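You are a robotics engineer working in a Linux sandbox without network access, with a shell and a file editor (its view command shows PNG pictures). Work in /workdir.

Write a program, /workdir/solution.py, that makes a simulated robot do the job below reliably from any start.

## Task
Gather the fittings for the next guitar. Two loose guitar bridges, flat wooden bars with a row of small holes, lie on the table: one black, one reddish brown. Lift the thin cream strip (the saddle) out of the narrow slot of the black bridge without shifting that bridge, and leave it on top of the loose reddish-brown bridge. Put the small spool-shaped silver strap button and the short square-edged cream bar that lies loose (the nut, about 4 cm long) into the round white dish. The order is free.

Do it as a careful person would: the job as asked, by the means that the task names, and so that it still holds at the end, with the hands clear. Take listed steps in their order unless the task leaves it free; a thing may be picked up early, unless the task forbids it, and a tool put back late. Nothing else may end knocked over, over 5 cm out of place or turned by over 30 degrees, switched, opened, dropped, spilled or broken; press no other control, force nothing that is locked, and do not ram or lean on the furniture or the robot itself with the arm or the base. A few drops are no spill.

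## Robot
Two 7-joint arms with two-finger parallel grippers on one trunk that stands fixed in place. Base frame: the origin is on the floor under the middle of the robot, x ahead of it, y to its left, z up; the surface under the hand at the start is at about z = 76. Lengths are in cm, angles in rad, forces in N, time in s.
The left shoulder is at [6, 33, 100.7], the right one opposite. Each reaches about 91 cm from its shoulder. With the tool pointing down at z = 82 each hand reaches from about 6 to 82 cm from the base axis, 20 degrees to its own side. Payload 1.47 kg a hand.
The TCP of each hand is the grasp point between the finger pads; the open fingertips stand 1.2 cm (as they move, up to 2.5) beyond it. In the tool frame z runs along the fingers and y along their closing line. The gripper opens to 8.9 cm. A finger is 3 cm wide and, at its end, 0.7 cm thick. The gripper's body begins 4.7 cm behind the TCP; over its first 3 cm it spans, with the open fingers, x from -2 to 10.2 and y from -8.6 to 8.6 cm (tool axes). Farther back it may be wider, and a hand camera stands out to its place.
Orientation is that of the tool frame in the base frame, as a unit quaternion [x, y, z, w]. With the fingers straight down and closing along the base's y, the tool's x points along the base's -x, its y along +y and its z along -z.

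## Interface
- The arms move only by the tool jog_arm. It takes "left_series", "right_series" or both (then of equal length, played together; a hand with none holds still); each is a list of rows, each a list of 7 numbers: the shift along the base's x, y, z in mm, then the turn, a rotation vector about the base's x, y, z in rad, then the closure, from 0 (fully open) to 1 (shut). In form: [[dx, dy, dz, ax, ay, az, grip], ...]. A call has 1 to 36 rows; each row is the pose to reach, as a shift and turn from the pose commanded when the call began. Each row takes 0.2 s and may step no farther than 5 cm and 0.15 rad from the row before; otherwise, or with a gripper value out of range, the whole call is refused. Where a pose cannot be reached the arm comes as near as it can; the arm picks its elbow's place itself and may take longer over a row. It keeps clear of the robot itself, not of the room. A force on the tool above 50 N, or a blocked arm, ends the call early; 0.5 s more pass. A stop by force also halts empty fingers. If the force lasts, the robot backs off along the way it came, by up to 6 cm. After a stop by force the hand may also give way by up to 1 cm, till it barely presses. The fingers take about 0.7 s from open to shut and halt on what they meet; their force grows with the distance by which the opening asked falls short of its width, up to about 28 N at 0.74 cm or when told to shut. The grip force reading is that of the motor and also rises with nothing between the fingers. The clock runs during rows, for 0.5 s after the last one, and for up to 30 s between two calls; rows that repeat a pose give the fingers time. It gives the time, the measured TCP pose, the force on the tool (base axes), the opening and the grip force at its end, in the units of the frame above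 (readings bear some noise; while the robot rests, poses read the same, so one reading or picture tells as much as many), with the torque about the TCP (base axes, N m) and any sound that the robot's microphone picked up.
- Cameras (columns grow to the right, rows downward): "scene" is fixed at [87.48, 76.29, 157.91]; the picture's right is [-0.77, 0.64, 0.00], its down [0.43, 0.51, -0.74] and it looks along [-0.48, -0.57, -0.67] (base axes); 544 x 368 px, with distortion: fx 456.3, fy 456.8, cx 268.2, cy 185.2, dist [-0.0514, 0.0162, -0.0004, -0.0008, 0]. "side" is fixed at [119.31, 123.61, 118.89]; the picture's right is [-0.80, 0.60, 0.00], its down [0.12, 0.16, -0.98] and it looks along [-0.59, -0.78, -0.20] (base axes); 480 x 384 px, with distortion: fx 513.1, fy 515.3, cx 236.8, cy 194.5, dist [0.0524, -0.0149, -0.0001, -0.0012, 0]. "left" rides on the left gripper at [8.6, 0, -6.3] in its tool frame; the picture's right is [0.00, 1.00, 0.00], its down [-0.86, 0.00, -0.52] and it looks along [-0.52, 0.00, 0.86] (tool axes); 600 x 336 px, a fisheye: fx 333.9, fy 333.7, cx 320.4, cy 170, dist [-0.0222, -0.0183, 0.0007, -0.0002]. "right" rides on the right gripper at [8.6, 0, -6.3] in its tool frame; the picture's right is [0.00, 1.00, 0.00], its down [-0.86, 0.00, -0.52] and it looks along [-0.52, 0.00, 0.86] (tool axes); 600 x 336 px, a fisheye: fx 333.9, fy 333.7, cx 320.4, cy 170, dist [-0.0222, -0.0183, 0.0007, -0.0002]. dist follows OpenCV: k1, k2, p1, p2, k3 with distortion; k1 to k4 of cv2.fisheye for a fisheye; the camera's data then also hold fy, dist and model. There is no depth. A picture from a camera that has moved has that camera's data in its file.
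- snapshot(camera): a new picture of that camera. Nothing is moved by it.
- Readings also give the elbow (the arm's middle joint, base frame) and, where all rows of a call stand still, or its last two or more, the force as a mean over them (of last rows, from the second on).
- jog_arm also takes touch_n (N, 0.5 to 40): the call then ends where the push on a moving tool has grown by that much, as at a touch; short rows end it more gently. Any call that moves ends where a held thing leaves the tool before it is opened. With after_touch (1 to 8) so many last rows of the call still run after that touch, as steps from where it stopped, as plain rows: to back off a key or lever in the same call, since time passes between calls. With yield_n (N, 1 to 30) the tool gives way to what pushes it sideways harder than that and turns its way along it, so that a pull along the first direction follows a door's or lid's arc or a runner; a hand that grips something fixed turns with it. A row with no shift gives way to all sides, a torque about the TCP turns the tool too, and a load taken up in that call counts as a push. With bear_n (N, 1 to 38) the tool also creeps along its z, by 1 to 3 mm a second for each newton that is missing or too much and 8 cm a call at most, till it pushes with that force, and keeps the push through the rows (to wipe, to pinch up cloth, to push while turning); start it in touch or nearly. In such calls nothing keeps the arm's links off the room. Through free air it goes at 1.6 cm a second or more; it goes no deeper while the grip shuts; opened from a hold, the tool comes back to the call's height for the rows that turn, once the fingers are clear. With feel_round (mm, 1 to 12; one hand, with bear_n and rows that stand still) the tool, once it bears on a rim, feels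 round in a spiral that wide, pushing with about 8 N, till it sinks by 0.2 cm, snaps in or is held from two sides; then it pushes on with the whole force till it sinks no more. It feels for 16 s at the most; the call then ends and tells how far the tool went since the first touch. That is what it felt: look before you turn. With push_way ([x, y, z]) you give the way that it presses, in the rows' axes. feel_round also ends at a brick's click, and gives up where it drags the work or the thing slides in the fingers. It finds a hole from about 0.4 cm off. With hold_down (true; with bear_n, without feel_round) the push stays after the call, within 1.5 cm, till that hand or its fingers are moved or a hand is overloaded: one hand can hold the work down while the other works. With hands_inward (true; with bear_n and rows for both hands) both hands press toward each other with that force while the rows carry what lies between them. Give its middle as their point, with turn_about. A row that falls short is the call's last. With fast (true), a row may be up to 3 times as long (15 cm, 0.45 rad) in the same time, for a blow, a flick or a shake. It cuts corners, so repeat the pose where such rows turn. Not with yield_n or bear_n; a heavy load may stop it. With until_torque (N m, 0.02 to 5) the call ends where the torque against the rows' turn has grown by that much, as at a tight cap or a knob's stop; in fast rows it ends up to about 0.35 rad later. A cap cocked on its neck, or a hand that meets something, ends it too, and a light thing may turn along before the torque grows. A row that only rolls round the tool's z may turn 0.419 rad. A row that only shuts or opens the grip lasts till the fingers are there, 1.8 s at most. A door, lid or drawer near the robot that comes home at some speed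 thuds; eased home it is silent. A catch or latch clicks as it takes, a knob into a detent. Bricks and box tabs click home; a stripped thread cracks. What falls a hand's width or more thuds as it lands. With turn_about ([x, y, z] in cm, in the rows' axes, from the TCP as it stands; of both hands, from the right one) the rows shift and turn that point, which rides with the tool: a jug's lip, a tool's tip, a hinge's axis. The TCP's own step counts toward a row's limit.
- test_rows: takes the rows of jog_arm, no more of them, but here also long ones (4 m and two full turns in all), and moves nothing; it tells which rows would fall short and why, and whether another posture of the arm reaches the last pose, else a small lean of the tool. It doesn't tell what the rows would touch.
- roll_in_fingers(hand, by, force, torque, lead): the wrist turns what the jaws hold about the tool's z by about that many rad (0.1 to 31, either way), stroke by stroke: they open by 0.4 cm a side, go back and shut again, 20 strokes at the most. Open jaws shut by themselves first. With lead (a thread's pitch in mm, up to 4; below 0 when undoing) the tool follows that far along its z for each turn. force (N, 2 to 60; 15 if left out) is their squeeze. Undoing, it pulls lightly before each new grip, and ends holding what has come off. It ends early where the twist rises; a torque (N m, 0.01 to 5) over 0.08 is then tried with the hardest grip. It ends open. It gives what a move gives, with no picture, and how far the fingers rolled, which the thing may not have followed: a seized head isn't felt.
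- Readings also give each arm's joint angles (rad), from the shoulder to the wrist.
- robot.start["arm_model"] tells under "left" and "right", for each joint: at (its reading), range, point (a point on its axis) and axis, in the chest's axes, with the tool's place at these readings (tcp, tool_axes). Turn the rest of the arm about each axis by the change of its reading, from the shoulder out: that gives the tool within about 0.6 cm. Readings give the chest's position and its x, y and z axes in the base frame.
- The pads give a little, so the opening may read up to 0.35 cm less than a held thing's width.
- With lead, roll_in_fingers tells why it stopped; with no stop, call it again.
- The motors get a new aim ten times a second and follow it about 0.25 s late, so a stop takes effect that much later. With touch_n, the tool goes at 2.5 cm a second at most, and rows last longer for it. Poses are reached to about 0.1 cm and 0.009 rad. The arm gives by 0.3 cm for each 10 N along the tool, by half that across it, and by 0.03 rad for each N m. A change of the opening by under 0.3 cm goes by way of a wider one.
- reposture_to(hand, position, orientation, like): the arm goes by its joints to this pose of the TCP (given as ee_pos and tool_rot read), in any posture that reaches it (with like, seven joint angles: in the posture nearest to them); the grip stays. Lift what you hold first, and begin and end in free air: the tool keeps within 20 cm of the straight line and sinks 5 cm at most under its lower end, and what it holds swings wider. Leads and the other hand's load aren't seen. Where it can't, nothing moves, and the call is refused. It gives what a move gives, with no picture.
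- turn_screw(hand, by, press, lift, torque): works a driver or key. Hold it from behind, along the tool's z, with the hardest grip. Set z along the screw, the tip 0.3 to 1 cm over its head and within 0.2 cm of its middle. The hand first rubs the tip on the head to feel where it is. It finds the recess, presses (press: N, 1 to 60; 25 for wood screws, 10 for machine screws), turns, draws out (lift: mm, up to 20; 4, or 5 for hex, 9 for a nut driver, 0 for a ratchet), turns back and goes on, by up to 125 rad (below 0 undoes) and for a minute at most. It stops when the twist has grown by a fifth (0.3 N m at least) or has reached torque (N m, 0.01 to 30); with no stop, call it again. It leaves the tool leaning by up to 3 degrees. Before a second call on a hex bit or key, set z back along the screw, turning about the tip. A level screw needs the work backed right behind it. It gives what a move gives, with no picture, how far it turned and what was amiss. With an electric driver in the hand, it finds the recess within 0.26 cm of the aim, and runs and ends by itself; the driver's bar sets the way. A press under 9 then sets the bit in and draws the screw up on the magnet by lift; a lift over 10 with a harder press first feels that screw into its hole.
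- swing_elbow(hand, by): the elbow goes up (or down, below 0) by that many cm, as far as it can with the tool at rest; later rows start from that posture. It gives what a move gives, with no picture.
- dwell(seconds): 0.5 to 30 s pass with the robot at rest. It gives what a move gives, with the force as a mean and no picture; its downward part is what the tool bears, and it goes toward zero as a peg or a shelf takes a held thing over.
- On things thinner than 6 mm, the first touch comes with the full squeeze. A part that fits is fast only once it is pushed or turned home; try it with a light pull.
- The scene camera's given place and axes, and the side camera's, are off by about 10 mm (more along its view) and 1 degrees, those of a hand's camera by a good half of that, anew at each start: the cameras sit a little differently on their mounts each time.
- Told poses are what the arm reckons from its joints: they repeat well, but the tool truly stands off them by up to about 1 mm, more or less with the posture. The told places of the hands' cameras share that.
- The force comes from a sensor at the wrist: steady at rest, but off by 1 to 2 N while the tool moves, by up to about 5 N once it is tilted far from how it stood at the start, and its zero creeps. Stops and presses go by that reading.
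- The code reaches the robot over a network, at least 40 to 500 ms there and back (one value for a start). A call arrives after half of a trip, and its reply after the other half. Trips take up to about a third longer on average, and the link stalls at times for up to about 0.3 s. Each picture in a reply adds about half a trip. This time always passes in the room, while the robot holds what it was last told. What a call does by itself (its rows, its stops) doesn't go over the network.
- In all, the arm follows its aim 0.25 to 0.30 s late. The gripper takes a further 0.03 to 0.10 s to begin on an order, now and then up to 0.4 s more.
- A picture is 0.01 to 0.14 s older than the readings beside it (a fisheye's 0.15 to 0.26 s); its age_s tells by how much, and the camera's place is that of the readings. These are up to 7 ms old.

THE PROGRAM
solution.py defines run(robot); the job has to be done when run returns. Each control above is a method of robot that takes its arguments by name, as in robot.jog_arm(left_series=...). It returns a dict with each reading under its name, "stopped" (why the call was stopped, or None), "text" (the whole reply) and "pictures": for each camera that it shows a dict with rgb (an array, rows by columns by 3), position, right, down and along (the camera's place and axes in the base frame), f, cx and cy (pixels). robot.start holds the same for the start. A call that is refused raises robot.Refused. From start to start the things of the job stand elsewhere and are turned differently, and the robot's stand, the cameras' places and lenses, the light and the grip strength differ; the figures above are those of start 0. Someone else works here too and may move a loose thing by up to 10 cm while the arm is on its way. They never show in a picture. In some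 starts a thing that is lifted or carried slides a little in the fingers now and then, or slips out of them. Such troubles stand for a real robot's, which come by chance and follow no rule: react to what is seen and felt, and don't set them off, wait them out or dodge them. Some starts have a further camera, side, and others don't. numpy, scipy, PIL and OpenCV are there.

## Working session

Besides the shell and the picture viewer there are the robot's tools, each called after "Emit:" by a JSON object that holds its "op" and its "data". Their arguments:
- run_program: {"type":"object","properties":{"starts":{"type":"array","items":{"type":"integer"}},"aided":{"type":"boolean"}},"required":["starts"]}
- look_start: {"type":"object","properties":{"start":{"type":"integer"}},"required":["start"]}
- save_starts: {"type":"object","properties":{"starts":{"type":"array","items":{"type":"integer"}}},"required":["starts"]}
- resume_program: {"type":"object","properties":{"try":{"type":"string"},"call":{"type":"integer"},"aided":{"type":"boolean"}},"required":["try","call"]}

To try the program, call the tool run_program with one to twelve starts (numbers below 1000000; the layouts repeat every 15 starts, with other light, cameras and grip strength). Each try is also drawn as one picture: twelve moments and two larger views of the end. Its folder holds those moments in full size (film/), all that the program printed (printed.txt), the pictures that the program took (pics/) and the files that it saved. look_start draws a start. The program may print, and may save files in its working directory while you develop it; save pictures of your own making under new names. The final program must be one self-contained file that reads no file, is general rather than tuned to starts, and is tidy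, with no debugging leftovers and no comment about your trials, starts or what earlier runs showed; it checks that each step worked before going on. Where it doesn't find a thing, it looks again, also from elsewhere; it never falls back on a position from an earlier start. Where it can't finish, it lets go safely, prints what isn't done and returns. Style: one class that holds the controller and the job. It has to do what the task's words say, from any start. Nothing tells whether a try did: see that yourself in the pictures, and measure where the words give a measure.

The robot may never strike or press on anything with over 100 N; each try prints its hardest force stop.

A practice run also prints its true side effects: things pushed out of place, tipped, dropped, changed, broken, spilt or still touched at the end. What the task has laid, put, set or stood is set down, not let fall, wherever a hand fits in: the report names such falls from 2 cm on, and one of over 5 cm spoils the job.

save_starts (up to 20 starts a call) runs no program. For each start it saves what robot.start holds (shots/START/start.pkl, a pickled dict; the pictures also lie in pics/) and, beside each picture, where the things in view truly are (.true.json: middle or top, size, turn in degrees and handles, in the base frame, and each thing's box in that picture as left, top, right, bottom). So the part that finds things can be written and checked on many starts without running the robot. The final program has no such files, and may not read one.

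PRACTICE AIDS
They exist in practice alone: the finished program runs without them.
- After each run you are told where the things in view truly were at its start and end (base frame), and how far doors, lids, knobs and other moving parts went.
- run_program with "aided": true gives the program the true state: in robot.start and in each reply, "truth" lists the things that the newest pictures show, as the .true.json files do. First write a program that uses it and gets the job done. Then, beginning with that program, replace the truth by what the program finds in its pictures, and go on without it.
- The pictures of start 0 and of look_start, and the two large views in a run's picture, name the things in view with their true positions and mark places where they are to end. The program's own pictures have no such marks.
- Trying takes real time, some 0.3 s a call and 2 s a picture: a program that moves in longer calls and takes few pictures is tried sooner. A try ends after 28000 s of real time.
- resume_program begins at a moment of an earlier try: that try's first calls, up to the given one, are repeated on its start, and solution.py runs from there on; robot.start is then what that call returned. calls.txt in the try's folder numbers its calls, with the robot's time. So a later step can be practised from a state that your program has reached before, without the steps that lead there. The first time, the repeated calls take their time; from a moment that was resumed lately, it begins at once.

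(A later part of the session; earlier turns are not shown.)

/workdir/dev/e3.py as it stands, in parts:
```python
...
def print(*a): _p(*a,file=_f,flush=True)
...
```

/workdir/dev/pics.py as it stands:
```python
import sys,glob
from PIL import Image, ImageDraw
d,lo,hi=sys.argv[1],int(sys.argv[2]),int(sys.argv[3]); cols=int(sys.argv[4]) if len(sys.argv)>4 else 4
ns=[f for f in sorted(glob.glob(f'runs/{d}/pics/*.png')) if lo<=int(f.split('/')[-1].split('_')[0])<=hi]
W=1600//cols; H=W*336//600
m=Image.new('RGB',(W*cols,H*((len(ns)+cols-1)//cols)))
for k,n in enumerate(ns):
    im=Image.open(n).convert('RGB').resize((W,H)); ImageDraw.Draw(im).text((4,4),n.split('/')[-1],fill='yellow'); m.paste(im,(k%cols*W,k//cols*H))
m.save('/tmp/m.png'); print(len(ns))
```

Emit:
{"op": "run_program", "data": {"starts": [31,34,36], "aided": true}}

```text
start 31: the program ran to its end; ended at 241 s after 121 calls; force stops 0; side effects: none; picture: runs/038_start31/film.png
truly, at the start (base frame, cm): bone saddle middle [69.2, 10.3, 77.1], turned -33.0 degrees; rosewood bridge middle [35.8, -19.1, 76.4], turned -112.0 degrees; strap button middle [38.4, -2.6, 76.7], turned 70.0 degrees; glue dish middle [46.1, -25.8, 77.7], turned 178.0 degrees; bone nut middle [32.1, -0.5, 76.3], turned 138.0 degrees; ebony bridge middle [68.9, 9.7, 76.7], turned -33.0 degrees; notebook cover middle [64.0, 52.9, 77.0], turned to -0.0 degrees (shut 0.0, open 170.0); black notebook middle [64.0, 52.9, 76.5], turned 8.0 degrees
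truly, at the end (base frame, cm): bone saddle middle [65.1, -1.8, 76.4], turned 125.0 degrees; rosewood bridge middle [35.8, -19.1, 76.4], turned -112.0 degrees; strap button middle [38.4, -2.6, 76.7], turned 70.0 degrees; glue dish middle [46.1, -25.8, 77.7], turned 178.0 degrees; bone nut middle [32.1, -0.5, 76.3], turned 138.0 degrees; ebony bridge middle [68.8, 9.7, 76.7], turned -33.0 degrees; pebble middle [70.1, -0.3, 76.9], turned 50.0 degrees; paper note middle [64.7, -1.8, 76.2], its own corners [[62.8, -7.1, 76.0], [69.9, -4.3, 76.2], [66.7, 3.6, 76.3], [59.6, 0.8, 76.0]], 100% lying open; bridge pin middle [74.0, -0.3, 76.6], turned 25.0 degrees; pebble middle [76.8, 1.9, 76.9], turned 0.0 degrees; bridge pin middle [79.8, 1.2, 76.6], turned 12.0 degrees; paper note middle [79.0, -12.0, 76.1], its own corners [[76.9, -18.2, 76.0], [85.3, -13.7, 76.1], [81.1, -5.8, 76.0], [72.7, -10.2, 76.1]], 100% lying open; pebble middle [89.8, -9.4, 76.8], turned 10.0 degrees; paper note middle [88.4, -11.7, 76.1], its own corners [[90.0, -16.9, 76.0], [93.5, -10.2, 76.0], [86.8, -6.6, 76.0], [83.3, -13.3, 76.0]], 100% lying open; glue brush middle [63.5, -59.0, 76.8], turned 92.0 degrees; moisture meter key middle [66.6, -80.4, 78.2], slid to -0.0 (shut 0.0, open 0.2)
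truly, parts that move: notebook cover turns from 0 (shut) to 170 (open) degrees: -0 at the start, -0 to -0 on the way, -0 at the end; moisture meter key slides from 0 (shut) to 2 (open) mm: -0 at the start, -0 to -0 on the way, -0 at the end
attempts [2, 'FAIL-1']

start 34: the program ran to its end; ended at 335 s after 177 calls; force stops 0; side effects: saddle is still touched; note is still touched; picture: runs/038_start34/film.png
truly, at the start (base frame, cm): bone saddle middle [74.2, 20.3, 77.1], turned -33.0 degrees; rosewood bridge middle [55.0, 9.9, 76.4], turned -180.0 degrees; strap button middle [61.4, -14.9, 76.7], turned -126.0 degrees; glue dish middle [54.4, 2.3, 77.7], turned -15.0 degrees; bone nut middle [46.7, -30.9, 76.3], turned 49.0 degrees; ebony bridge middle [73.9, 19.7, 76.7], turned -33.0 degrees; paper note middle [69.8, 8.3, 76.2], its own corners [[67.8, 2.9, 76.0], [74.9, 5.8, 76.1], [71.7, 13.6, 76.3], [64.6, 10.8, 76.0]], 100% lying open
truly, at the end (base frame, cm): bone saddle middle [66.2, 8.2, 76.1], turned 76.0 degrees; rosewood bridge middle [55.0, 9.9, 76.4], turned -180.0 degrees; strap button middle [61.4, -14.9, 76.7], turned -126.0 degrees; glue dish middle [54.4, 2.3, 77.7], turned -15.0 degrees; bone nut middle [46.7, -30.9, 76.3], turned 49.0 degrees; ebony bridge middle [73.9, 19.8, 76.7], turned -34.0 degrees; paper note middle [68.6, 8.2, 76.6], its own corners [[66.7, 2.9, 76.0], [73.7, 5.7, 76.3], [70.5, 13.6, 77.3], [63.5, 10.7, 76.8]], 100% lying open; pebble middle [75.1, 9.7, 76.9], turned 50.0 degrees; bridge pin middle [79.0, 9.7, 76.6], turned 25.0 degrees; pebble middle [81.8, 11.9, 76.9], turned 0.0 degrees; paper note middle [84.0, -2.0, 76.1], its own corners [[81.9, -8.2, 76.0], [90.3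, -3.7, 76.1], [86.1, 4.2, 76.0], [77.7, -0.2, 76.1]], 100% lying open; bridge pin middle [84.8, 11.2, 76.6], turned 12.0 degrees; paper note middle [93.4, -1.7, 76.1], its own corners [[95.0, -6.9, 76.0], [98.5, -0.2, 76.0], [91.8, 3.4, 76.0], [88.3, -3.3, 76.0]], 100% lying open; pebble middle [94.8, 0.6, 76.8], turned 10.0 degrees; moisture meter key middle [71.6, -70.4, 78.2], slid to -0.0 (shut 0.0, open 0.2); top bracing plan middle [92.9, -20.2, 76.0], its own corners [[72.1, -41.3, 76.0], [113.1, -41.8, 76.0], [113.7, 0.8, 76.0], [72.6, 1.3, 76.0]], 100% lying open
truly, parts that move: moisture meter key slides from 0 (shut) to 2 (open) mm: -0 at the start, -0 to -0 on the way, -0 at the end
attempts [1, 'FAIL8']

start 36: the program ran to its end; ended at 505 s after 230 calls; force stops 0; side effects: none; picture: runs/038_start36/film.png
truly, at the start (base frame, cm): bone saddle middle [74.2, 20.3, 77.1], turned -33.0 degrees; rosewood bridge middle [48.6, 5.7, 76.4], turned -80.0 degrees; strap button middle [41.5, 8.6, 76.7], turned 95.0 degrees; glue dish middle [57.8, -12.1, 77.7], turned -139.0 degrees; bone nut middle [40.0, -8.7, 76.3], turned -31.0 degrees; ebony bridge middle [73.9, 19.7, 76.7], turned -33.0 degrees; paper note middle [69.8, 8.3, 76.2], its own corners [[67.8, 2.9, 76.0], [74.9, 5.8, 76.1], [71.7, 13.6, 76.3], [64.6, 10.8, 76.0]], 100% lying open
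truly, at the end (base frame, cm): bone saddle middle [57.0, -6.1, 76.1], turned 6.0 degrees; rosewood bridge middle [48.6, 5.7, 76.4], turned -80.0 degrees; strap button middle [41.5, 8.6, 76.7], turned 95.0 degrees; glue dish middle [57.8, -12.1, 77.7], turned -139.0 degrees; bone nut middle [40.0, -8.7, 76.3], turned -31.0 degrees; ebony bridge middle [73.8, 19.7, 76.7], turned -33.0 degrees; paper note middle [69.2, 8.5, 76.2], its own corners [[67.5, 3.1, 76.0], [74.4, 6.2, 76.2], [71.0, 14.0, 76.3], [64.1, 10.9, 76.0]], 100% lying open; pebble middle [75.1, 9.7, 76.9], turned 50.0 degrees; bridge pin middle [79.0, 9.7, 76.6], turned 25.0 degrees; paper note middle [84.0, -2.0, 76.1], its own corners [[81.9, -8.2, 76.0], [90.3, -3.7, 76.1], [86.1, 4.2, 76.0], [77.7, -0.2, 76.1]], 100% lying open; pebble middle [81.8, 11.9, 76.9], turned 0.0 degrees; bridge pin middle [84.8, 11.2, 76.6], turned 12.0 degrees; moisture meter key middle [71.6, -70.4, 78.2], slid to -0.0 (shut 0.0, open 0.2); moisture meter middle [72.1, -68.5, 77.1], turned 75.0 degrees; glue brush middle [68.5, -49.0, 76.8], turned 92.0 degrees; paper note middle [93.4, -1.7, 76.1], its own corners [[95.0, -6.9, 76.0], [98.5, -0.2, 76.0], [91.8, 3.4, 76.0], [88.3, -3.3, 76.0]], 100% lying open
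truly, parts that move: moisture meter key slides from 0 (shut) to 2 (open) mm: -0 at the start, -0 to -0 on the way, -0 at the end
attempts [1, 1, 1, 6, 1]
```

```bash
cd /workdir; for d in runs/038_*; do echo $d; grep -E "GRIP|DROPPED|PICKFAIL|HELD|JOGFAIL" $d/dev.txt | cut -c1-150 ; done; echo; tac runs/038_start31/dev.txt | sed '/DROPPED/q' | tac | cut -c1-170
```

```text
runs/038_start31
GRIP seated wood 0.01 paper 0.00 gentle False turn 0.0 shift 0.0 | z 77.1 tilt 0 err 0.09
GRIP upright wood -1.00 paper -1.00 gentle False turn 0.0 shift 0.0 | z 77.1 tilt 0 err 0.13
  75.0 HELD saddle 0.29
  75.0 HELD saddle 0.29
DROPPED
GRIP upright wood 0.00 paper 0.83 gentle False turn 0.0 shift 0.0 | z 76.6 tilt 3 err 0.13
 123.9 PICKFAIL saddle RuntimeError('it is no longer under the hand') 1.68
GRIP upright wood 0.00 paper 0.83 gentle False turn 0.0 shift 0.0 | z 76.6 tilt 3 err 0.17
 168.5 HELD saddle 0.29
DROPPED
runs/038_start34
GRIP seated wood 0.01 paper 0.00 gentle False turn 0.0 shift 0.0 | z 77.1 tilt 0 err 0.20
GRIP upright wood -1.00 paper -1.00 gentle False turn 0.0 shift 0.0 | z 77.1 tilt 0 err 0.21
  92.4 HELD saddle 0.28
  92.4 HELD saddle 0.28
DROPPED
GRIP flat wood 0.00 paper 0.69 gentle True turn 1.6 shift 0.0 | z 76.2 tilt 94 err 0.16
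 130.9 HELD saddle 7.2
DROPPED
GRIP flat wood 0.00 paper 0.72 gentle True turn 1.6 shift 0.0 | z 76.4 tilt 88 err 0.42
 169.5 PICKFAIL saddle RuntimeError('the fingers did not close on it') 8.2
GRIP flat wood 0.00 paper 0.83 gentle True turn 0.0 shift 0.0 | z 76.4 tilt 90 err 0.20
 191.8 PICKFAIL saddle RuntimeError('the fingers did not close on it') 2.27
GRIP flat wood 0.00 paper 0.83 gentle True turn 1.6 shift 1.3 | z 76.4 tilt 87 err 0.14
 213.7 PICKFAIL saddle RuntimeError('the fingers did not close on it') 8.2
GRIP flat wood 0.00 paper 0.81 gentle True turn 1.6 shift 1.3 | z 76.3 tilt 87 err 0.19
 240.7 JOGFAIL RuntimeError('it slipped out of the fingers') ['run', 'pick', 'pick', 'rise', 'glide'] [69.41  7.13 82.22 -0.3 ] [69.36  7.13 79.15 -0.
 240.7 PICKFAIL saddle RuntimeError('it slipped out of the fingers') 0.0
GRIP flat wood 0.00 paper 0.89 gentle True turn 1.6 shift 0.0 | z 76.4 tilt 87 err 0.16
 269.0 PICKFAIL saddle RuntimeError('the fingers did not close on it') 8.23
GRIP flat wood 0.00 paper 0.75 gentle True turn 0.0 shift 0.0 | z 76.3 tilt 87 err 0.17
 291.9 PICKFAIL saddle RuntimeError('the fingers did not close on it') 2.27
GRIP flat wood 0.00 paper 0.83 gentle True turn 1.6 shift 1.3 | z 76.3 tilt 82 err 0.38
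 312.2 PICKFAIL saddle RuntimeError('the fingers did not close on it') 8.15
GRIP flat wood 0.00 paper 0.69 gentle True turn 0.0 shift 3.0 | z 76.3 tilt 86 err 0.33
 335.0 PICKFAIL saddle RuntimeError('the fingers did not close on it') 2.27
runs/038_start36
GRIP seated wood 0.01 paper 0.00 gentle False turn 0.0 shift 0.0 | z 77.1 tilt 0 err 0.15
GRIP upright wood -1.00 paper -1.00 gentle False turn 0.0 shift 0.0 | z 77.1 tilt 0 err 0.09
  88.2 HELD saddle 0.28
  88.2 HELD saddle 0.28
DROPPED
GRIP upright wood 0.00 paper 0.50 gentle False turn 0.0 shift 0.0 | z 76.5 tilt 2 err 0.27
 119.3 HELD saddle 0.28
DROPPED
GRIP flat wood 0.00 paper 0.83 gentle True turn 1.6 shift 0.0 | z 76.4 tilt 90 err 0.51
 160.1 HELD saddle 7.2
DROPPED
GRIP flat wood 0.00 paper 0.61 gentle True turn 1.6 shift 0.0 | z 76.4 tilt 90 err 0.02
 204.5 HELD saddle 7.2
DROPPED
GRIP flat wood 0.00 paper 0.78 gentle True turn 1.6 shift 0.0 | z 76.4 tilt 93 err 0.04
 260.0 JOGFAIL RuntimeError('it slipped out of the fingers') ['run', 'pick', 'pick', 'rise', 'glide'] [68.37 10.87 82.22 -5.72] [68.33 10.84 80.25 -5.
 260.0 PICKFAIL saddle RuntimeError('it slipped out of the fingers') 2.08
GRIP flat wood 0.00 paper 0.66 gentle True turn 1.6 shift 0.0 | z 76.4 tilt 94 err 0.13
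 307.1 PICKFAIL saddle RuntimeError('the fingers did not close on it') 8.25
GRIP flat wood 0.01 paper 0.62 gentle True turn 1.6 shift 1.3 | z 76.3 tilt 94 err 0.53
 349.7 PICKFAIL saddle RuntimeError('the fingers did not close on it') 8.2
GRIP flat wood 0.00 paper 0.64 gentle True turn 0.0 shift 0.0 | z 76.3 tilt 94 err 0.17
 383.1 PICKFAIL saddle RuntimeError('the fingers did not close on it') 2.27
GRIP flat wood 0.00 paper 0.67 gentle True turn 1.6 shift 1.3 | z 76.3 tilt 92 err 0.14
 415.4 PICKFAIL saddle RuntimeError('the fingers did not close on it') 8.25
GRIP flat wood 0.00 paper 0.55 gentle True turn 0.0 shift 3.0 | z 76.3 tilt 91 err 0.11
 450.5 HELD saddle 0.93
DROPPED
GRIP flat wood 0.00 paper 0.89 gentle True turn 1.6 shift 0.0 | z 76.4 tilt 90 err 0.14
 490.6 HELD saddle 7.2

DROPPED
 174.1    TRUTH bone saddle [65.3, -2.8, 76.6] 137.0 -> [65.1, -1.8, 76.4] 125.0 91
 174.1 look 15 look_closely left [65.71 -1.43 90.5   4.83] q [ 0.75  0.96 -0.51  2.06] w 2.48
         find saddle 15 upright 0.39 [75.44  9.14] err(+3.03,-14.74,-6.5) | upright 0.35 [63.18  2.36] err(+4.51,-0.81,76.7)
 177.9 look 16 look_closely left [71.61  8.47 91.4   5.21] q [ 0.54  1.06 -0.54  2.29] w 2.48
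         find saddle 16 upright 0.38 [71.21 -7.32] err(-8.03,-1.84,56.2)
 186.0 REPOSTURE right [ 30. -12. 106.   0.]
 191.3 look 17 survey right [ 30. -12. 106.   0.] q [ 0.72 -0.55 -0.01 -2.41] w 2.48
 194.4 look 18 survey right [ 56.  -10.  101.   -0.3] q [ 0.55  0.26 -0.14 -2.43] w 2.48
 198.6 look 19 survey right [62.  -6.  99.  -1.5] q [ 0.64  0.55 -0.29 -1.27] w 2.48
 202.7 look 20 survey right [ 66.  -12.   96.   -2.7] q [ 0.65  0.66 -0.5  -0.26] w 2.48
 202.7 CALIB right [ 0.81  0.03  0.38 -0.77  0.44  0.27] [13, 18, 45, 10, 69, 29, 33, 20, 85, 20, 74, 45] [0.   0.02 0.01]
 212.5 look 21 look_closely right [71.53 -8.28 91.4   0.02] q [ 0.35  1.01  0.04 -2.79] w 2.48
         find saddle 21 flat 0.42 [65.37 -2.36] err(-0.62,+0.11,-1.1)
 221.8 REPOSTURE left [65.65 -3.99 90.8   5.3 ]
 226.4 look 22 look_closely left [65.65 -3.99 90.8  -0.98] q [ 0.72  1.07 -0.52  2.59] w 2.48
         find saddle 22 upright 0.35 [70.8 -8.2] err(-8.51,-1.00,54.1)
 241.1 look 23 look_closely left [65.96  3.47 91.4  -5.9 ] q [ 0.32  0.79  0.23 -2.22] w 2.48
         find saddle 23 flat 0.64 [65.18 -1.98] err(-0.19,+0.03,-0.3)
 241.1 END 21.888571514
```

```bash
cd /workdir; cp dev/main.py solution.py; cp dev/main.py dev/main_v6.py; python3 -m pyflakes solution.py 2>&1 | head; python3 -c "
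for k in range(24):
    s=600000+k*13501; print(s, s%15, end=' | ')"
```

```text
python3.13: No module named pyflakes
600000 0 | 613501 1 | 627002 2 | 640503 3 | 654004 4 | 667505 5 | 681006 6 | 694507 7 | 708008 8 | 721509 9 | 735010 10 | 748511 11 | 762012 12 | 775513 13 | 789014 14 | 802515 0 | 816016 1 | 829517 2 | 843018 3 | 856519 4 | 870020 5 | 883521 6 | 897022 7 | 910523 8 | 
```

Emit:
{"op": "run_program", "data": {"starts": [600000,613501,627002,640503,654004,667505,681006,694507,708008,721509,735010,748511]}}

```text
start 600000: the program ran to its end; ended at 248 s after 131 calls; force stops 0; side effects: none; picture: runs/039_start600000/film.png
truly, at the start (base frame, cm): bone saddle middle [74.2, 20.3, 77.1], turned -33.0 degrees; rosewood bridge middle [52.4, -10.7, 76.4], turned 109.0 degrees; strap button middle [35.8, 1.4, 76.7], turned 110.0 degrees; glue dish middle [63.2, -6.0, 77.7], turned 69.0 degrees; bone nut middle [43.5, -24.6, 76.3], turned -98.0 degrees; ebony bridge middle [73.9, 19.7, 76.7], turned -33.0 degrees; glue brush middle [68.5, -49.0, 76.8], turned 92.0 degrees; notebook cover middle [69.0, 62.9, 77.0], turned to -0.0 degrees (shut 0.0, open 170.0); black notebook middle [69.0, 62.9, 76.5], turned 8.0 degrees
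truly, at the end (base frame, cm): bone saddle middle [52.5, -11.1, 77.3], turned 108.0 degrees; rosewood bridge middle [52.4, -10.7, 76.4], turned 109.0 degrees; strap button middle [62.8, -6.0, 77.5], turned 94.0 degrees; glue dish middle [63.3, -6.0, 77.7], turned 69.0 degrees; bone nut middle [64.1, -5.9, 77.1], turned -86.0 degrees; ebony bridge middle [73.9, 19.7, 76.7], turned -33.0 degrees; notebook cover middle [69.0, 62.9, 77.0], turned to -0.0 degrees (shut 0.0, open 170.0); black notebook middle [69.0, 62.9, 76.5], turned 8.0 degrees; moisture meter key middle [71.6, -70.4, 78.2], slid to -0.0 (shut 0.0, open 0.2); moisture meter middle [72.1, -68.5, 77.1], turned 75.0 degrees; glue brush middle [68.5, -49.0, 76.8], turned 92.0 degrees; beeswax block middle [82.0, -64.0, 77.0], turned 60.0 degrees; felt buffing block middle [82.0, -74.0, 77.5], turned 20.0 degrees
truly, parts that move: notebook cover turns from 0 (shut) to 170 (open) degrees: -0 at the start, -0 to -0 on the way, -0 at the end; moisture meter key slides from 0 (shut) to 2 (open) mm: -0 at the start, -0 to -0 on the way, -0 at the end
All three fittings are in place.

start 613501: the program ran to its end; ended at 211 s after 132 calls; force stops 0; side effects: none; picture: runs/039_start613501/film.png
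truly, at the start (base frame, cm): bone saddle middle [69.2, 10.3, 77.1], turned -33.0 degrees; rosewood bridge middle [35.8, -19.1, 76.4], turned -112.0 degrees; strap button middle [38.4, -2.6, 76.7], turned 70.0 degrees; glue dish middle [46.1, -25.8, 77.7], turned 178.0 degrees; bone nut middle [32.1, -0.5, 76.3], turned 138.0 degrees; ebony bridge middle [68.9, 9.7, 76.7], turned -33.0 degrees; notebook cover middle [64.0, 52.9, 77.0], turned to -0.0 degrees (shut 0.0, open 170.0); black notebook middle [64.0, 52.9, 76.5], turned 8.0 degrees
truly, at the end (base frame, cm): bone saddle middle [35.9, -19.0, 77.3], turned -112.0 degrees; rosewood bridge middle [35.9, -19.1, 76.4], turned -112.0 degrees; strap button middle [46.4, -25.6, 77.5], turned 95.0 degrees; glue dish middle [46.1, -25.8, 77.7], turned 178.0 degrees; bone nut middle [44.7, -25.9, 77.1], turned 95.0 degrees; ebony bridge middle [68.8, 9.7, 76.7], turned -34.0 degrees; glue brush middle [63.5, -59.0, 76.8], turned 92.0 degrees; notebook cover middle [64.0, 52.9, 77.0], turned to -0.0 degrees (shut 0.0, open 170.0); black notebook middle [64.0, 52.9, 76.5], turned 8.0 degrees; moisture meter key middle [66.6, -80.4, 78.2], slid to -0.0 (shut 0.0, open 0.2); moisture meter middle [67.1, -78.5, 77.1], turned 75.0 degrees; beeswax block middle [77.0, -74.0, 77.0], turned 60.0 degrees; felt buffing block middle [77.0, -84.0, 77.5], turned 20.0 degrees
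truly, parts that move: notebook cover turns from 0 (shut) to 170 (open) degrees: -0 at the start, -0 to -0 on the way, -0 at the end; moisture meter key slides from 0 (shut) to 2 (open) mm: -0 at the start, -0 to -0 on the way, -0 at the end
All three fittings are in place.

start 627002: the program ran to its end; ended at 221 s after 133 calls; force stops 0; side effects: none; picture: runs/039_start627002/film.png
truly, at the start (base frame, cm): bone saddle middle [69.2, 20.3, 77.1], turned -33.0 degrees; rosewood bridge middle [39.3, 8.5, 76.4], turned 166.0 degrees; strap button middle [40.9, -7.4, 76.7], turned 60.0 degrees; glue dish middle [33.5, -24.8, 77.7], turned -174.0 degrees; bone nut middle [48.0, -27.5, 76.3], turned -103.0 degrees; ebony bridge middle [68.9, 19.7, 76.7], turned -33.0 degrees; notebook cover middle [64.0, 62.9, 77.0], turned to -0.0 degrees (shut 0.0, open 170.0); black notebook middle [64.0, 62.9, 76.5], turned 8.0 degrees
truly, at the end (base frame, cm): bone saddle middle [39.4, 8.5, 77.3], turned 166.0 degrees; rosewood bridge middle [39.3, 8.5, 76.4], turned 166.0 degrees; strap button middle [33.2, -24.5, 77.5], turned 87.0 degrees; glue dish middle [33.6, -24.8, 77.7], turned -175.0 degrees; bone nut middle [34.5, -24.8, 77.1], turned -98.0 degrees; ebony bridge middle [68.8, 19.7, 76.7], turned -34.0 degrees; notebook cover middle [64.0, 62.9, 77.0], turned to -0.0 degrees (shut 0.0, open 170.0); black notebook middle [64.0, 62.9, 76.5], turned 8.0 degrees; moisture meter key middle [66.6, -70.4, 78.2], slid to -0.0 (shut 0.0, open 0.2); moisture meter middle [67.1, -68.5, 77.1], turned 75.0 degrees; glue brush middle [63.5, -49.0, 76.8], turned 92.0 degrees; beeswax block middle [77.0, -64.0, 77.0], turned 60.0 degrees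; felt buffing block middle [77.0, -74.0, 77.5], turned 20.0 degrees
truly, parts that move: notebook cover turns from 0 (shut) to 170 (open) degrees: -0 at the start, -0 to -0 on the way, -0 at the end; moisture meter key slides from 0 (shut) to 2 (open) mm: -0 at the start, -0 to -0 on the way, -0 at the end
All three fittings are in place.

start 640503: the program ran to its end; ended at 209 s after 132 calls; force stops 0; side effects: none; picture: runs/039_start640503/film.png
truly, at the start (base frame, cm): bone saddle middle [74.2, 15.3, 77.1], turned -33.0 degrees; rosewood bridge middle [50.6, 2.9, 76.4], turned 16.0 degrees; strap button middle [42.0, -29.0, 76.7], turned -100.0 degrees; glue dish middle [55.0, -27.3, 77.7], turned 33.0 degrees; bone nut middle [60.7, -18.8, 76.3], turned 59.0 degrees; ebony bridge middle [73.9, 14.7, 76.7], turned -33.0 degrees; notebook cover middle [69.0, 57.9, 77.0], turned to -0.0 degrees (shut 0.0, open 170.0); black notebook middle [69.0, 57.9, 76.5], turned 8.0 degrees
truly, at the end (base frame, cm): bone saddle middle [50.7, 2.8, 77.3], turned -164.0 degrees; rosewood bridge middle [50.6, 2.9, 76.4], turned 16.0 degrees; strap button middle [54.8, -26.7, 77.5], turned -128.0 degrees; glue dish middle [54.9, -27.2, 77.7], turned 34.0 degrees; bone nut middle [55.9, -27.6, 77.1], turned 56.0 degrees; ebony bridge middle [73.9, 14.7, 76.7], turned -33.0 degrees; notebook cover middle [69.0, 57.9, 77.0], turned to -0.0 degrees (shut 0.0, open 170.0); black notebook middle [69.0, 57.9, 76.5], turned 8.0 degrees; glue brush middle [68.5, -54.0, 76.8], turned 92.0 degrees; moisture meter key middle [71.6, -75.4, 78.2], slid to -0.0 (shut 0.0, open 0.2); moisture meter middle [72.1, -73.5, 77.1], turned 75.0 degrees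; beeswax block middle [82.0, -69.0, 77.0], turned 60.0 degrees
truly, parts that move: notebook cover turns from 0 (shut) to 170 (open) degrees: -0 at the start, -0 to -0 on the way, -0 at the end; moisture meter key slides from 0 (shut) to 2 (open) mm: -0 at the start, -0 to -0 on the way, -0 at the end
All three fittings are in place.

start 654004: the program ran to its end; ended at 264 s after 132 calls; force stops 0; side effects: none; picture: runs/039_start654004/film.png
truly, at the start (base frame, cm): bone saddle middle [74.2, 20.3, 77.1], turned -33.0 degrees; rosewood bridge middle [55.0, 9.9, 76.4], turned -180.0 degrees; strap button middle [61.4, -14.9, 76.7], turned -126.0 degrees; glue dish middle [54.4, 2.3, 77.7], turned -15.0 degrees; bone nut middle [46.7, -30.9, 76.3], turned 49.0 degrees; ebony bridge middle [73.9, 19.7, 76.7], turned -33.0 degrees; notebook cover middle [69.0, 62.9, 77.0], turned to -0.0 degrees (shut 0.0, open 170.0); black notebook middle [69.0, 62.9, 76.5], turned 8.0 degrees
truly, at the end (base frame, cm): bone saddle middle [55.8, 10.0, 77.3], turned -179.0 degrees; rosewood bridge middle [55.0, 9.9, 76.4], turned -180.0 degrees; strap button middle [54.4, 2.4, 77.5], turned -98.0 degrees; glue dish middle [54.7, 2.2, 77.7], turned -14.0 degrees; bone nut middle [55.5, 2.0, 77.1], turned 82.0 degrees; ebony bridge middle [73.8, 19.7, 76.7], turned -33.0 degrees; notebook cover middle [69.0, 62.9, 77.0], turned to -0.0 degrees (shut 0.0, open 170.0); black notebook middle [69.0, 62.9, 76.5], turned 8.0 degrees; moisture meter key middle [71.6, -70.4, 78.2], slid to -0.0 (shut 0.0, open 0.2); glue brush middle [68.5, -49.0, 76.8], turned 92.0 degrees; moisture meter middle [72.1, -68.5, 77.1], turned 75.0 degrees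; beeswax block middle [82.0, -64.0, 77.0], turned 60.0 degrees; felt buffing block middle [82.0, -74.0, 77.5], turned 20.0 degrees
truly, parts that move: notebook cover turns from 0 (shut) to 170 (open) degrees: -0 at the start, -0 to -0 on the way, -0 at the end; moisture meter key slides from 0 (shut) to 2 (open) mm: -0 at the start, -0 to -0 on the way, -0 at the end
All three fittings are in place.

start 667505: the program ran to its end; ended at 244 s after 132 calls; force stops 0; side effects: none; picture: runs/039_start667505/film.png
truly, at the start (base frame, cm): bone saddle middle [69.2, 15.3, 77.1], turned -33.0 degrees; rosewood bridge middle [43.2, -2.6, 76.4], turned -109.0 degrees; strap button middle [30.1, -14.7, 76.7], turned 167.0 degrees; glue dish middle [42.1, -25.6, 77.7], turned 15.0 degrees; bone nut middle [55.3, -33.2, 76.3], turned 29.0 degrees; ebony bridge middle [68.9, 14.7, 76.7], turned -33.0 degrees; notebook cover middle [64.0, 57.9, 77.0], turned to -0.0 degrees (shut 0.0, open 170.0); black notebook middle [64.0, 57.9, 76.5], turned 8.0 degrees
truly, at the end (base frame, cm): bone saddle middle [43.3, -2.5, 77.3], turned -108.0 degrees; rosewood bridge middle [43.4, -2.7, 76.4], turned -108.0 degrees; strap button middle [41.9, -25.2, 77.5], turned -137.0 degrees; glue dish middle [42.2, -25.8, 77.7], turned 15.0 degrees; bone nut middle [42.9, -26.4, 77.1], turned 43.0 degrees; ebony bridge middle [68.9, 14.7, 76.7], turned -33.0 degrees; notebook cover middle [64.0, 57.9, 77.0], turned to -0.0 degrees (shut 0.0, open 170.0); black notebook middle [64.0, 57.9, 76.5], turned 8.0 degrees; glue brush middle [63.5, -54.0, 76.8], turned 92.0 degrees; moisture meter key middle [66.6, -75.4, 78.2], slid to -0.0 (shut 0.0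, open 0.2); moisture meter middle [67.1, -73.5, 77.1], turned 75.0 degrees; beeswax block middle [77.0, -69.0, 77.0], turned 60.0 degrees; felt buffing block middle [77.0, -79.0, 77.5], turned 20.0 degrees
truly, parts that move: notebook cover turns from 0 (shut) to 170 (open) degrees: -0 at the start, -0 to -0 on the way, -0 at the end; moisture meter key slides from 0 (shut) to 2 (open) mm: -0 at the start, -0 to -0 on the way, -0 at the end
All three fittings are in place.

start 681006: the program ran to its end; ended at 245 s after 133 calls; force stops 0; side effects: none; picture: runs/039_start681006/film.png
truly, at the start (base frame, cm): bone saddle middle [74.2, 20.3, 77.1], turned -33.0 degrees; rosewood bridge middle [48.6, 5.7, 76.4], turned -80.0 degrees; strap button middle [41.5, 8.6, 76.7], turned 95.0 degrees; glue dish middle [57.8, -12.1, 77.7], turned -139.0 degrees; bone nut middle [40.0, -8.7, 76.3], turned -31.0 degrees; ebony bridge middle [73.9, 19.7, 76.7], turned -33.0 degrees; paper note middle [69.8, 8.3, 76.2], its own corners [[67.8, 2.9, 76.0], [74.9, 5.8, 76.1], [71.7, 13.6, 76.3], [64.6, 10.8, 76.0]], 100% lying open; pebble middle [75.1, 9.7, 76.9], turned 50.0 degrees
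truly, at the end (base frame, cm): bone saddle middle [48.5, 5.7, 77.3], turned -80.0 degrees; rosewood bridge middle [48.4, 5.7, 76.4], turned -80.0 degrees; strap button middle [58.2, -12.0, 77.5], turned 137.0 degrees; glue dish middle [57.6, -12.3, 77.7], turned -140.0 degrees; bone nut middle [56.9, -13.1, 77.1], turned -47.0 degrees; ebony bridge middle [73.9, 19.7, 76.7], turned -33.0 degrees; notebook cover middle [69.0, 62.9, 77.0], turned to -0.0 degrees (shut 0.0, open 170.0); black notebook middle [69.0, 62.9, 76.5], turned 8.0 degrees; moisture meter key middle [71.6, -70.4, 78.2], slid to -0.0 (shut 0.0, open 0.2); moisture meter middle [72.1, -68.5, 77.1], turned 75.0 degrees; glue brush middle [68.5, -49.0, 76.8], turned 92.0 degrees; beeswax block middle [82.0, -64.0, 77.0], turned 60.0 degrees; felt buffing block middle [82.0, -74.0, 77.5], turned 20.0 degrees
truly, parts that move: notebook cover turns from 0 (shut) to 170 (open) degrees: -0 at the start, -0 to -0 on the way, -0 at the end; moisture meter key slides from 0 (shut) to 2 (open) mm: -0 at the start, -0 to -0 on the way, -0 at the end
All three fittings are in place.

start 694507: the program ran to its end; ended at 205 s after 133 calls; force stops 0; side effects: none; picture: runs/039_start694507/film.png
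truly, at the start (base frame, cm): bone saddle middle [69.2, 15.3, 77.1], turned -33.0 degrees; rosewood bridge middle [47.4, 3.6, 76.4], turned -2.0 degrees; strap button middle [50.0, -6.5, 76.7], turned -28.0 degrees; glue dish middle [58.4, -34.0, 77.7], turned -20.0 degrees; bone nut middle [42.9, -7.7, 76.3], turned -142.0 degrees; ebony bridge middle [68.9, 14.7, 76.7], turned -33.0 degrees; notebook cover middle [64.0, 57.9, 77.0], turned to -0.0 degrees (shut 0.0, open 170.0); black notebook middle [64.0, 57.9, 76.5], turned 8.0 degrees
truly, at the end (base frame, cm): bone saddle middle [47.5, 3.4, 77.3], turned 178.0 degrees; rosewood bridge middle [47.4, 3.6, 76.4], turned -2.0 degrees; strap button middle [58.6, -33.8, 77.5], turned 3.0 degrees; glue dish middle [58.4, -34.1, 77.7], turned -21.0 degrees; bone nut middle [58.6, -34.9, 77.1], turned -177.0 degrees; ebony bridge middle [68.9, 14.7, 76.7], turned -33.0 degrees; notebook cover middle [64.0, 57.9, 77.0], turned to -0.0 degrees (shut 0.0, open 170.0); black notebook middle [64.0, 57.9, 76.5], turned 8.0 degrees; glue brush middle [63.5, -54.0, 76.8], turned 92.0 degrees; moisture meter key middle [66.6, -75.4, 78.2], slid to -0.0 (shut 0.0, open 0.2); moisture meter middle [67.1, -73.5, 77.1], turned 75.0 degrees; beeswax block middle [77.0, -69.0, 77.0], turned 60.0 degrees; felt buffing block middle [77.0, -79.0, 77.5], turned 20.0 degrees
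truly, parts that move: notebook cover turns from 0 (shut) to 170 (open) degrees: -0 at the start, -0 to -0 on the way, -0 at the end; moisture meter key slides from 0 (shut) to 2 (open) mm: -0 at the start, -0 to -0 on the way, -0 at the end
All three fittings are in place.

start 708008: the program ran to its end; ended at 263 s after 138 calls; force stops 0; side effects: none; picture: runs/039_start708008/film.png
truly, at the start (base frame, cm): bone saddle middle [69.2, 15.3, 77.1], turned -33.0 degrees; rosewood bridge middle [52.8, -16.6, 76.4], turned -159.0 degrees; strap button middle [45.4, -24.1, 76.7], turned -143.0 degrees; glue dish middle [53.0, -28.5, 77.7], turned -87.0 degrees; bone nut middle [50.1, -6.5, 76.3], turned 41.0 degrees; ebony bridge middle [68.9, 14.7, 76.7], turned -33.0 degrees; notebook cover middle [64.0, 57.9, 77.0], turned to -0.0 degrees (shut 0.0, open 170.0); black notebook middle [64.0, 57.9, 76.5], turned 8.0 degrees; glue brush middle [63.5, -54.0, 76.8], turned 92.0 degrees
truly, at the end (base frame, cm): bone saddle middle [51.1, -11.6, 77.3], turned -159.0 degrees; rosewood bridge middle [50.8, -11.6, 76.4], turned -159.0 degrees; strap button middle [53.1, -28.1, 77.5], turned -164.0 degrees; glue dish middle [53.0, -28.4, 77.7], turned -86.0 degrees; bone nut middle [53.4, -29.2, 77.1], turned 15.0 degrees; ebony bridge middle [68.9, 14.7, 76.7], turned -33.0 degrees; glue brush middle [63.5, -54.0, 76.8], turned 92.0 degrees; moisture meter key middle [66.6, -75.4, 78.2], slid to -0.0 (shut 0.0, open 0.2); moisture meter middle [67.1, -73.5, 77.1], turned 75.0 degrees; beeswax block middle [77.0, -69.0, 77.0], turned 60.0 degrees; felt buffing block middle [77.0, -79.0, 77.5], turned 20.0 degrees
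truly, parts that move: notebook cover turns from 0 (shut) to 170 (open) degrees: -0 at the start, -0 to -0 on the way, -0 at the end; moisture meter key slides from 0 (shut) to 2 (open) mm: -0 at the start, -0 to -0 on the way, -0 at the end
All three fittings are in place.

start 721509: the program ran to its end; ended at 198 s after 133 calls; force stops 0; side effects: none; picture: runs/039_start721509/film.png
truly, at the start (base frame, cm): bone saddle middle [74.2, 20.3, 77.1], turned -33.0 degrees; rosewood bridge middle [48.1, -2.6, 76.4], turned -9.0 degrees; strap button middle [50.3, -15.8, 76.7], turned 26.0 degrees; glue dish middle [46.4, -25.3, 77.7], turned 23.0 degrees; bone nut middle [33.5, -16.9, 76.3], turned 78.0 degrees; ebony bridge middle [73.9, 19.7, 76.7], turned -33.0 degrees
truly, at the end (base frame, cm): bone saddle middle [48.1, -2.6, 77.3], turned 170.0 degrees; rosewood bridge middle [48.1, -2.6, 76.4], turned -9.0 degrees; strap button middle [46.3, -25.0, 77.5], turned 59.0 degrees; glue dish middle [46.3, -25.3, 77.7], turned 23.0 degrees; bone nut middle [47.3, -25.6, 77.1], turned 60.0 degrees; ebony bridge middle [73.9, 19.7, 76.7], turned -33.0 degrees; notebook cover middle [69.0, 62.9, 77.0], turned to -0.0 degrees (shut 0.0, open 170.0); black notebook middle [69.0, 62.9, 76.5], turned 8.0 degrees; moisture meter key middle [71.6, -70.4, 78.2], slid to -0.0 (shut 0.0, open 0.2); moisture meter middle [72.1, -68.5, 77.1], turned 75.0 degrees; glue brush middle [68.5, -49.0, 76.8], turned 92.0 degrees; beeswax block middle [82.0, -64.0, 77.0], turned 60.0 degrees; felt buffing block middle [82.0, -74.0, 77.5], turned 20.0 degrees
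truly, parts that move: notebook cover turns from 0 (shut) to 170 (open) degrees: -0 at the start, -0 to -0 on the way, -0 at the end; moisture meter key slides from 0 (shut) to 2 (open) mm: -0 at the start, -0 to -0 on the way, -0 at the end
All three fittings are in place.

start 735010: the program ran to its end; ended at 212 s after 136 calls; force stops 0; side effects: none; picture: runs/039_start735010/film.png
truly, at the start (base frame, cm): bone saddle middle [69.2, 10.3, 77.1], turned -33.0 degrees; rosewood bridge middle [43.7, -2.9, 76.4], turned -17.0 degrees; strap button middle [40.9, -29.3, 76.7], turned -110.0 degrees; glue dish middle [50.2, -23.6, 77.7], turned -57.0 degrees; bone nut middle [41.6, -15.7, 76.3], turned -158.0 degrees; ebony bridge middle [68.9, 9.7, 76.7], turned -33.0 degrees; notebook cover middle [64.0, 52.9, 77.0], turned to -0.0 degrees (shut 0.0, open 170.0); black notebook middle [64.0, 52.9, 76.5], turned 8.0 degrees
truly, at the end (base frame, cm): bone saddle middle [44.0, -3.0, 77.3], turned 164.0 degrees; rosewood bridge middle [43.7, -2.9, 76.4], turned -16.0 degrees; strap button middle [50.1, -23.5, 77.5], turned -172.0 degrees; glue dish middle [50.2, -23.6, 77.7], turned -57.0 degrees; bone nut middle [50.3, -24.8, 77.1], turned -167.0 degrees; ebony bridge middle [68.9, 9.7, 76.7], turned -33.0 degrees; glue brush middle [63.5, -59.0, 76.8], turned 92.0 degrees; notebook cover middle [64.0, 52.9, 77.0], turned to -0.0 degrees (shut 0.0, open 170.0); black notebook middle [64.0, 52.9, 76.5], turned 8.0 degrees; moisture meter key middle [66.6, -80.4, 78.2], slid to -0.0 (shut 0.0, open 0.2); moisture meter middle [67.1, -78.5, 77.1], turned 75.0 degrees; beeswax block middle [77.0, -74.0, 77.0], turned 60.0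 degrees; felt buffing block middle [77.0, -84.0, 77.5], turned 20.0 degrees
truly, parts that move: notebook cover turns from 0 (shut) to 170 (open) degrees: -0 at the start, -0 to -0 on the way, -0 at the end; moisture meter key slides from 0 (shut) to 2 (open) mm: -0 at the start, -0 to -0 on the way, -0 at the end
All three fittings are in place.

start 748511: the program ran to its end; ended at 228 s after 135 calls; force stops 0; side effects: none; picture: runs/039_start748511/film.png
truly, at the start (base frame, cm): bone saddle middle [69.2, 20.3, 77.1], turned -33.0 degrees; rosewood bridge middle [50.1, -5.7, 76.4], turned -62.0 degrees; strap button middle [30.2, -6.8, 76.7], turned -118.0 degrees; glue dish middle [43.7, -25.1, 77.7], turned 75.0 degrees; bone nut middle [48.4, -33.5, 76.3], turned -11.0 degrees; ebony bridge middle [68.9, 19.7, 76.7], turned -33.0 degrees; paper note middle [64.8, 8.3, 76.2], its own corners [[62.8, 2.9, 76.0], [69.9, 5.8, 76.1], [66.7, 13.6, 76.3], [59.6, 10.8, 76.0]], 100% lying open; pebble middle [70.1, 9.7, 76.9], turned 50.0 degrees; glue brush middle [63.5, -49.0, 76.8], turned 92.0 degrees; bridge pin middle [74.0, 9.7, 76.6], turned 25.0 degrees; pebble middle [76.8, 11.9, 76.9], turned 0.0 degrees; paper note middle [79.0, -2.0, 76.1], its own corners [[76.9, -8.2, 76.0], [85.3, -3.7, 76.1], [81.1, 4.2, 76.0], [72.7, -0.2, 76.1]], 100% lying open; bridge pin middle [79.8, 11.2, 76.6], turned 12.0 degrees
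truly, at the end (base frame, cm): bone saddle middle [50.2, -6.1, 77.3], turned 118.0 degrees; rosewood bridge middle [50.1, -5.7, 76.4], turned -62.0 degrees; strap button middle [44.1, -24.4, 77.5], turned -176.0 degrees; glue dish middle [43.7, -25.2, 77.7], turned 75.0 degrees; bone nut middle [44.0, -25.8, 77.1], turned 2.0 degrees; ebony bridge middle [68.9, 19.7, 76.7], turned -33.0 degrees; notebook cover middle [64.0, 62.9, 77.0], turned to -0.0 degrees (shut 0.0, open 170.0); black notebook middle [64.0, 62.9, 76.5], turned 8.0 degrees; moisture meter key middle [66.6, -70.4, 78.2], slid to -0.0 (shut 0.0, open 0.2); moisture meter middle [67.1, -68.5, 77.1], turned 75.0 degrees; glue brush middle [63.5, -49.0, 76.8], turned 92.0 degrees; beeswax block middle [77.0, -64.0, 77.0], turned 60.0 degrees; felt buffing block middle [77.0, -74.0, 77.5], turned 20.0 degrees
truly, parts that move: notebook cover turns from 0 (shut) to 170 (open) degrees: -0 at the start, -0 to -0 on the way, -0 at the end; moisture meter key slides from 0 (shut) to 2 (open) mm: -0 at the start, -0 to -0 on the way, -0 at the end
All three fittings are in place.
```

View /workdir/runs/039_start708008/film.png

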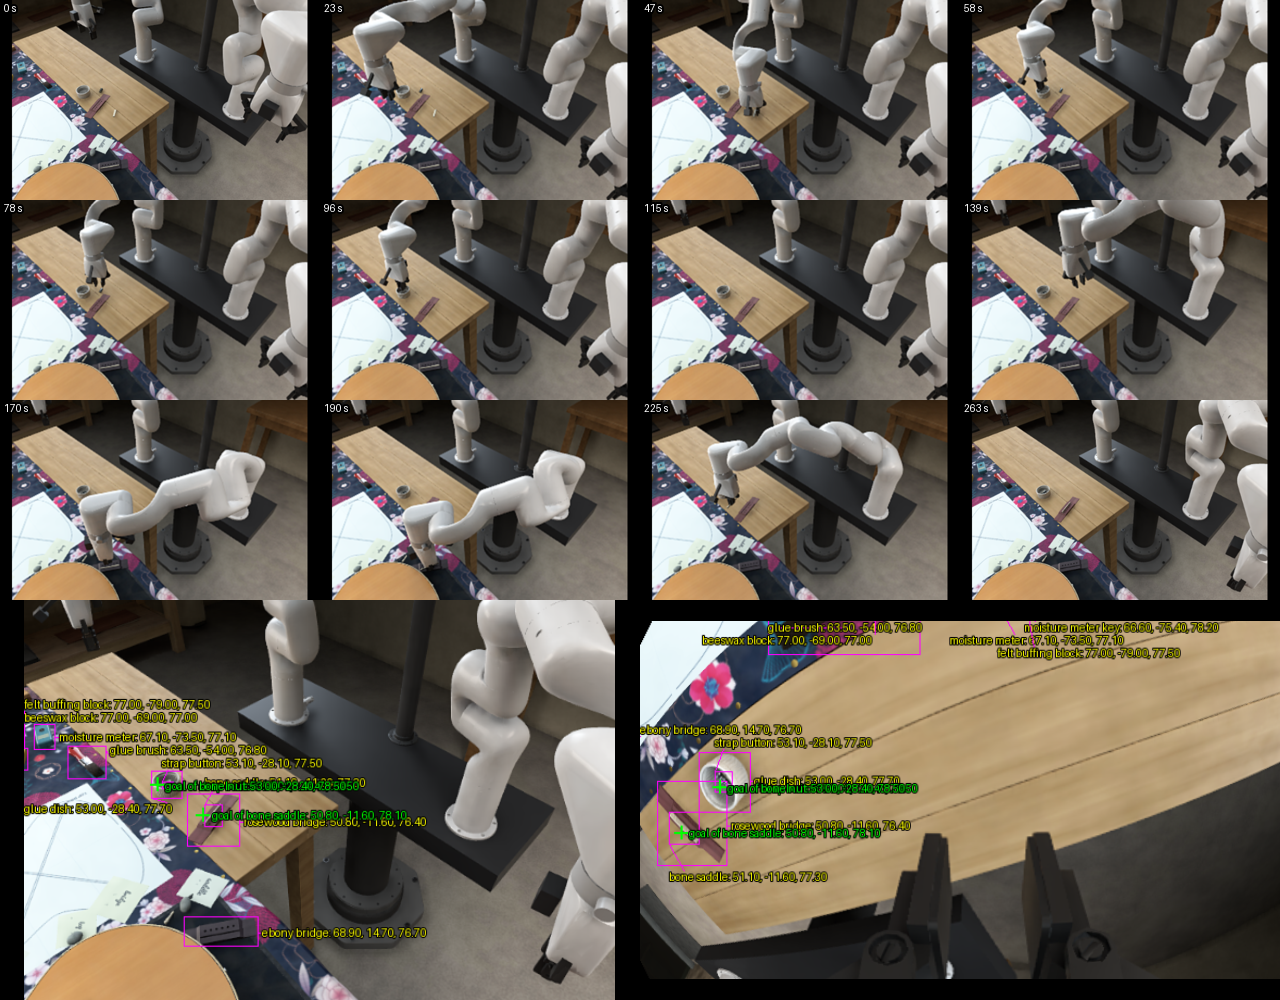

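```bash
cd /workdir; ls runs/039_start708008/pics | tr '\n' ' '; python3 dev/pics.py 039_start708008 0 200 6
```

```text
000_left.json 000_left.png 000_right.json 000_right.png 000_scene.json 000_scene.png 000_side.json 000_side.png 006_right.json 006_right.png 009_right.json 009_right.png 013_right.json 013_right.png 016_right.json 016_right.png 022_right.json 022_right.png 026_right.json 026_right.png 037_right.json 037_right.png 041_right.json 041_right.png 050_right.json 050_right.png 053_right.json 053_right.png 057_right.json 057_right.png 068_right.json 068_right.png 071_right.json 071_right.png 082_right.json 082_right.png 089_left.json 089_left.png 095_left.json 095_left.png 098_left.json 098_left.png 102_left.json 102_left.png 106_left.json 106_left.png 111_left.json 111_left.png 116_left.json 116_left.png 133_left.json 133_left.png 144_left.json 144_left.png 147_left.json 147_left.png 155_left.json 155_left.png 162_right.json 162_right.png 165_right.json 165_right.png 31
```

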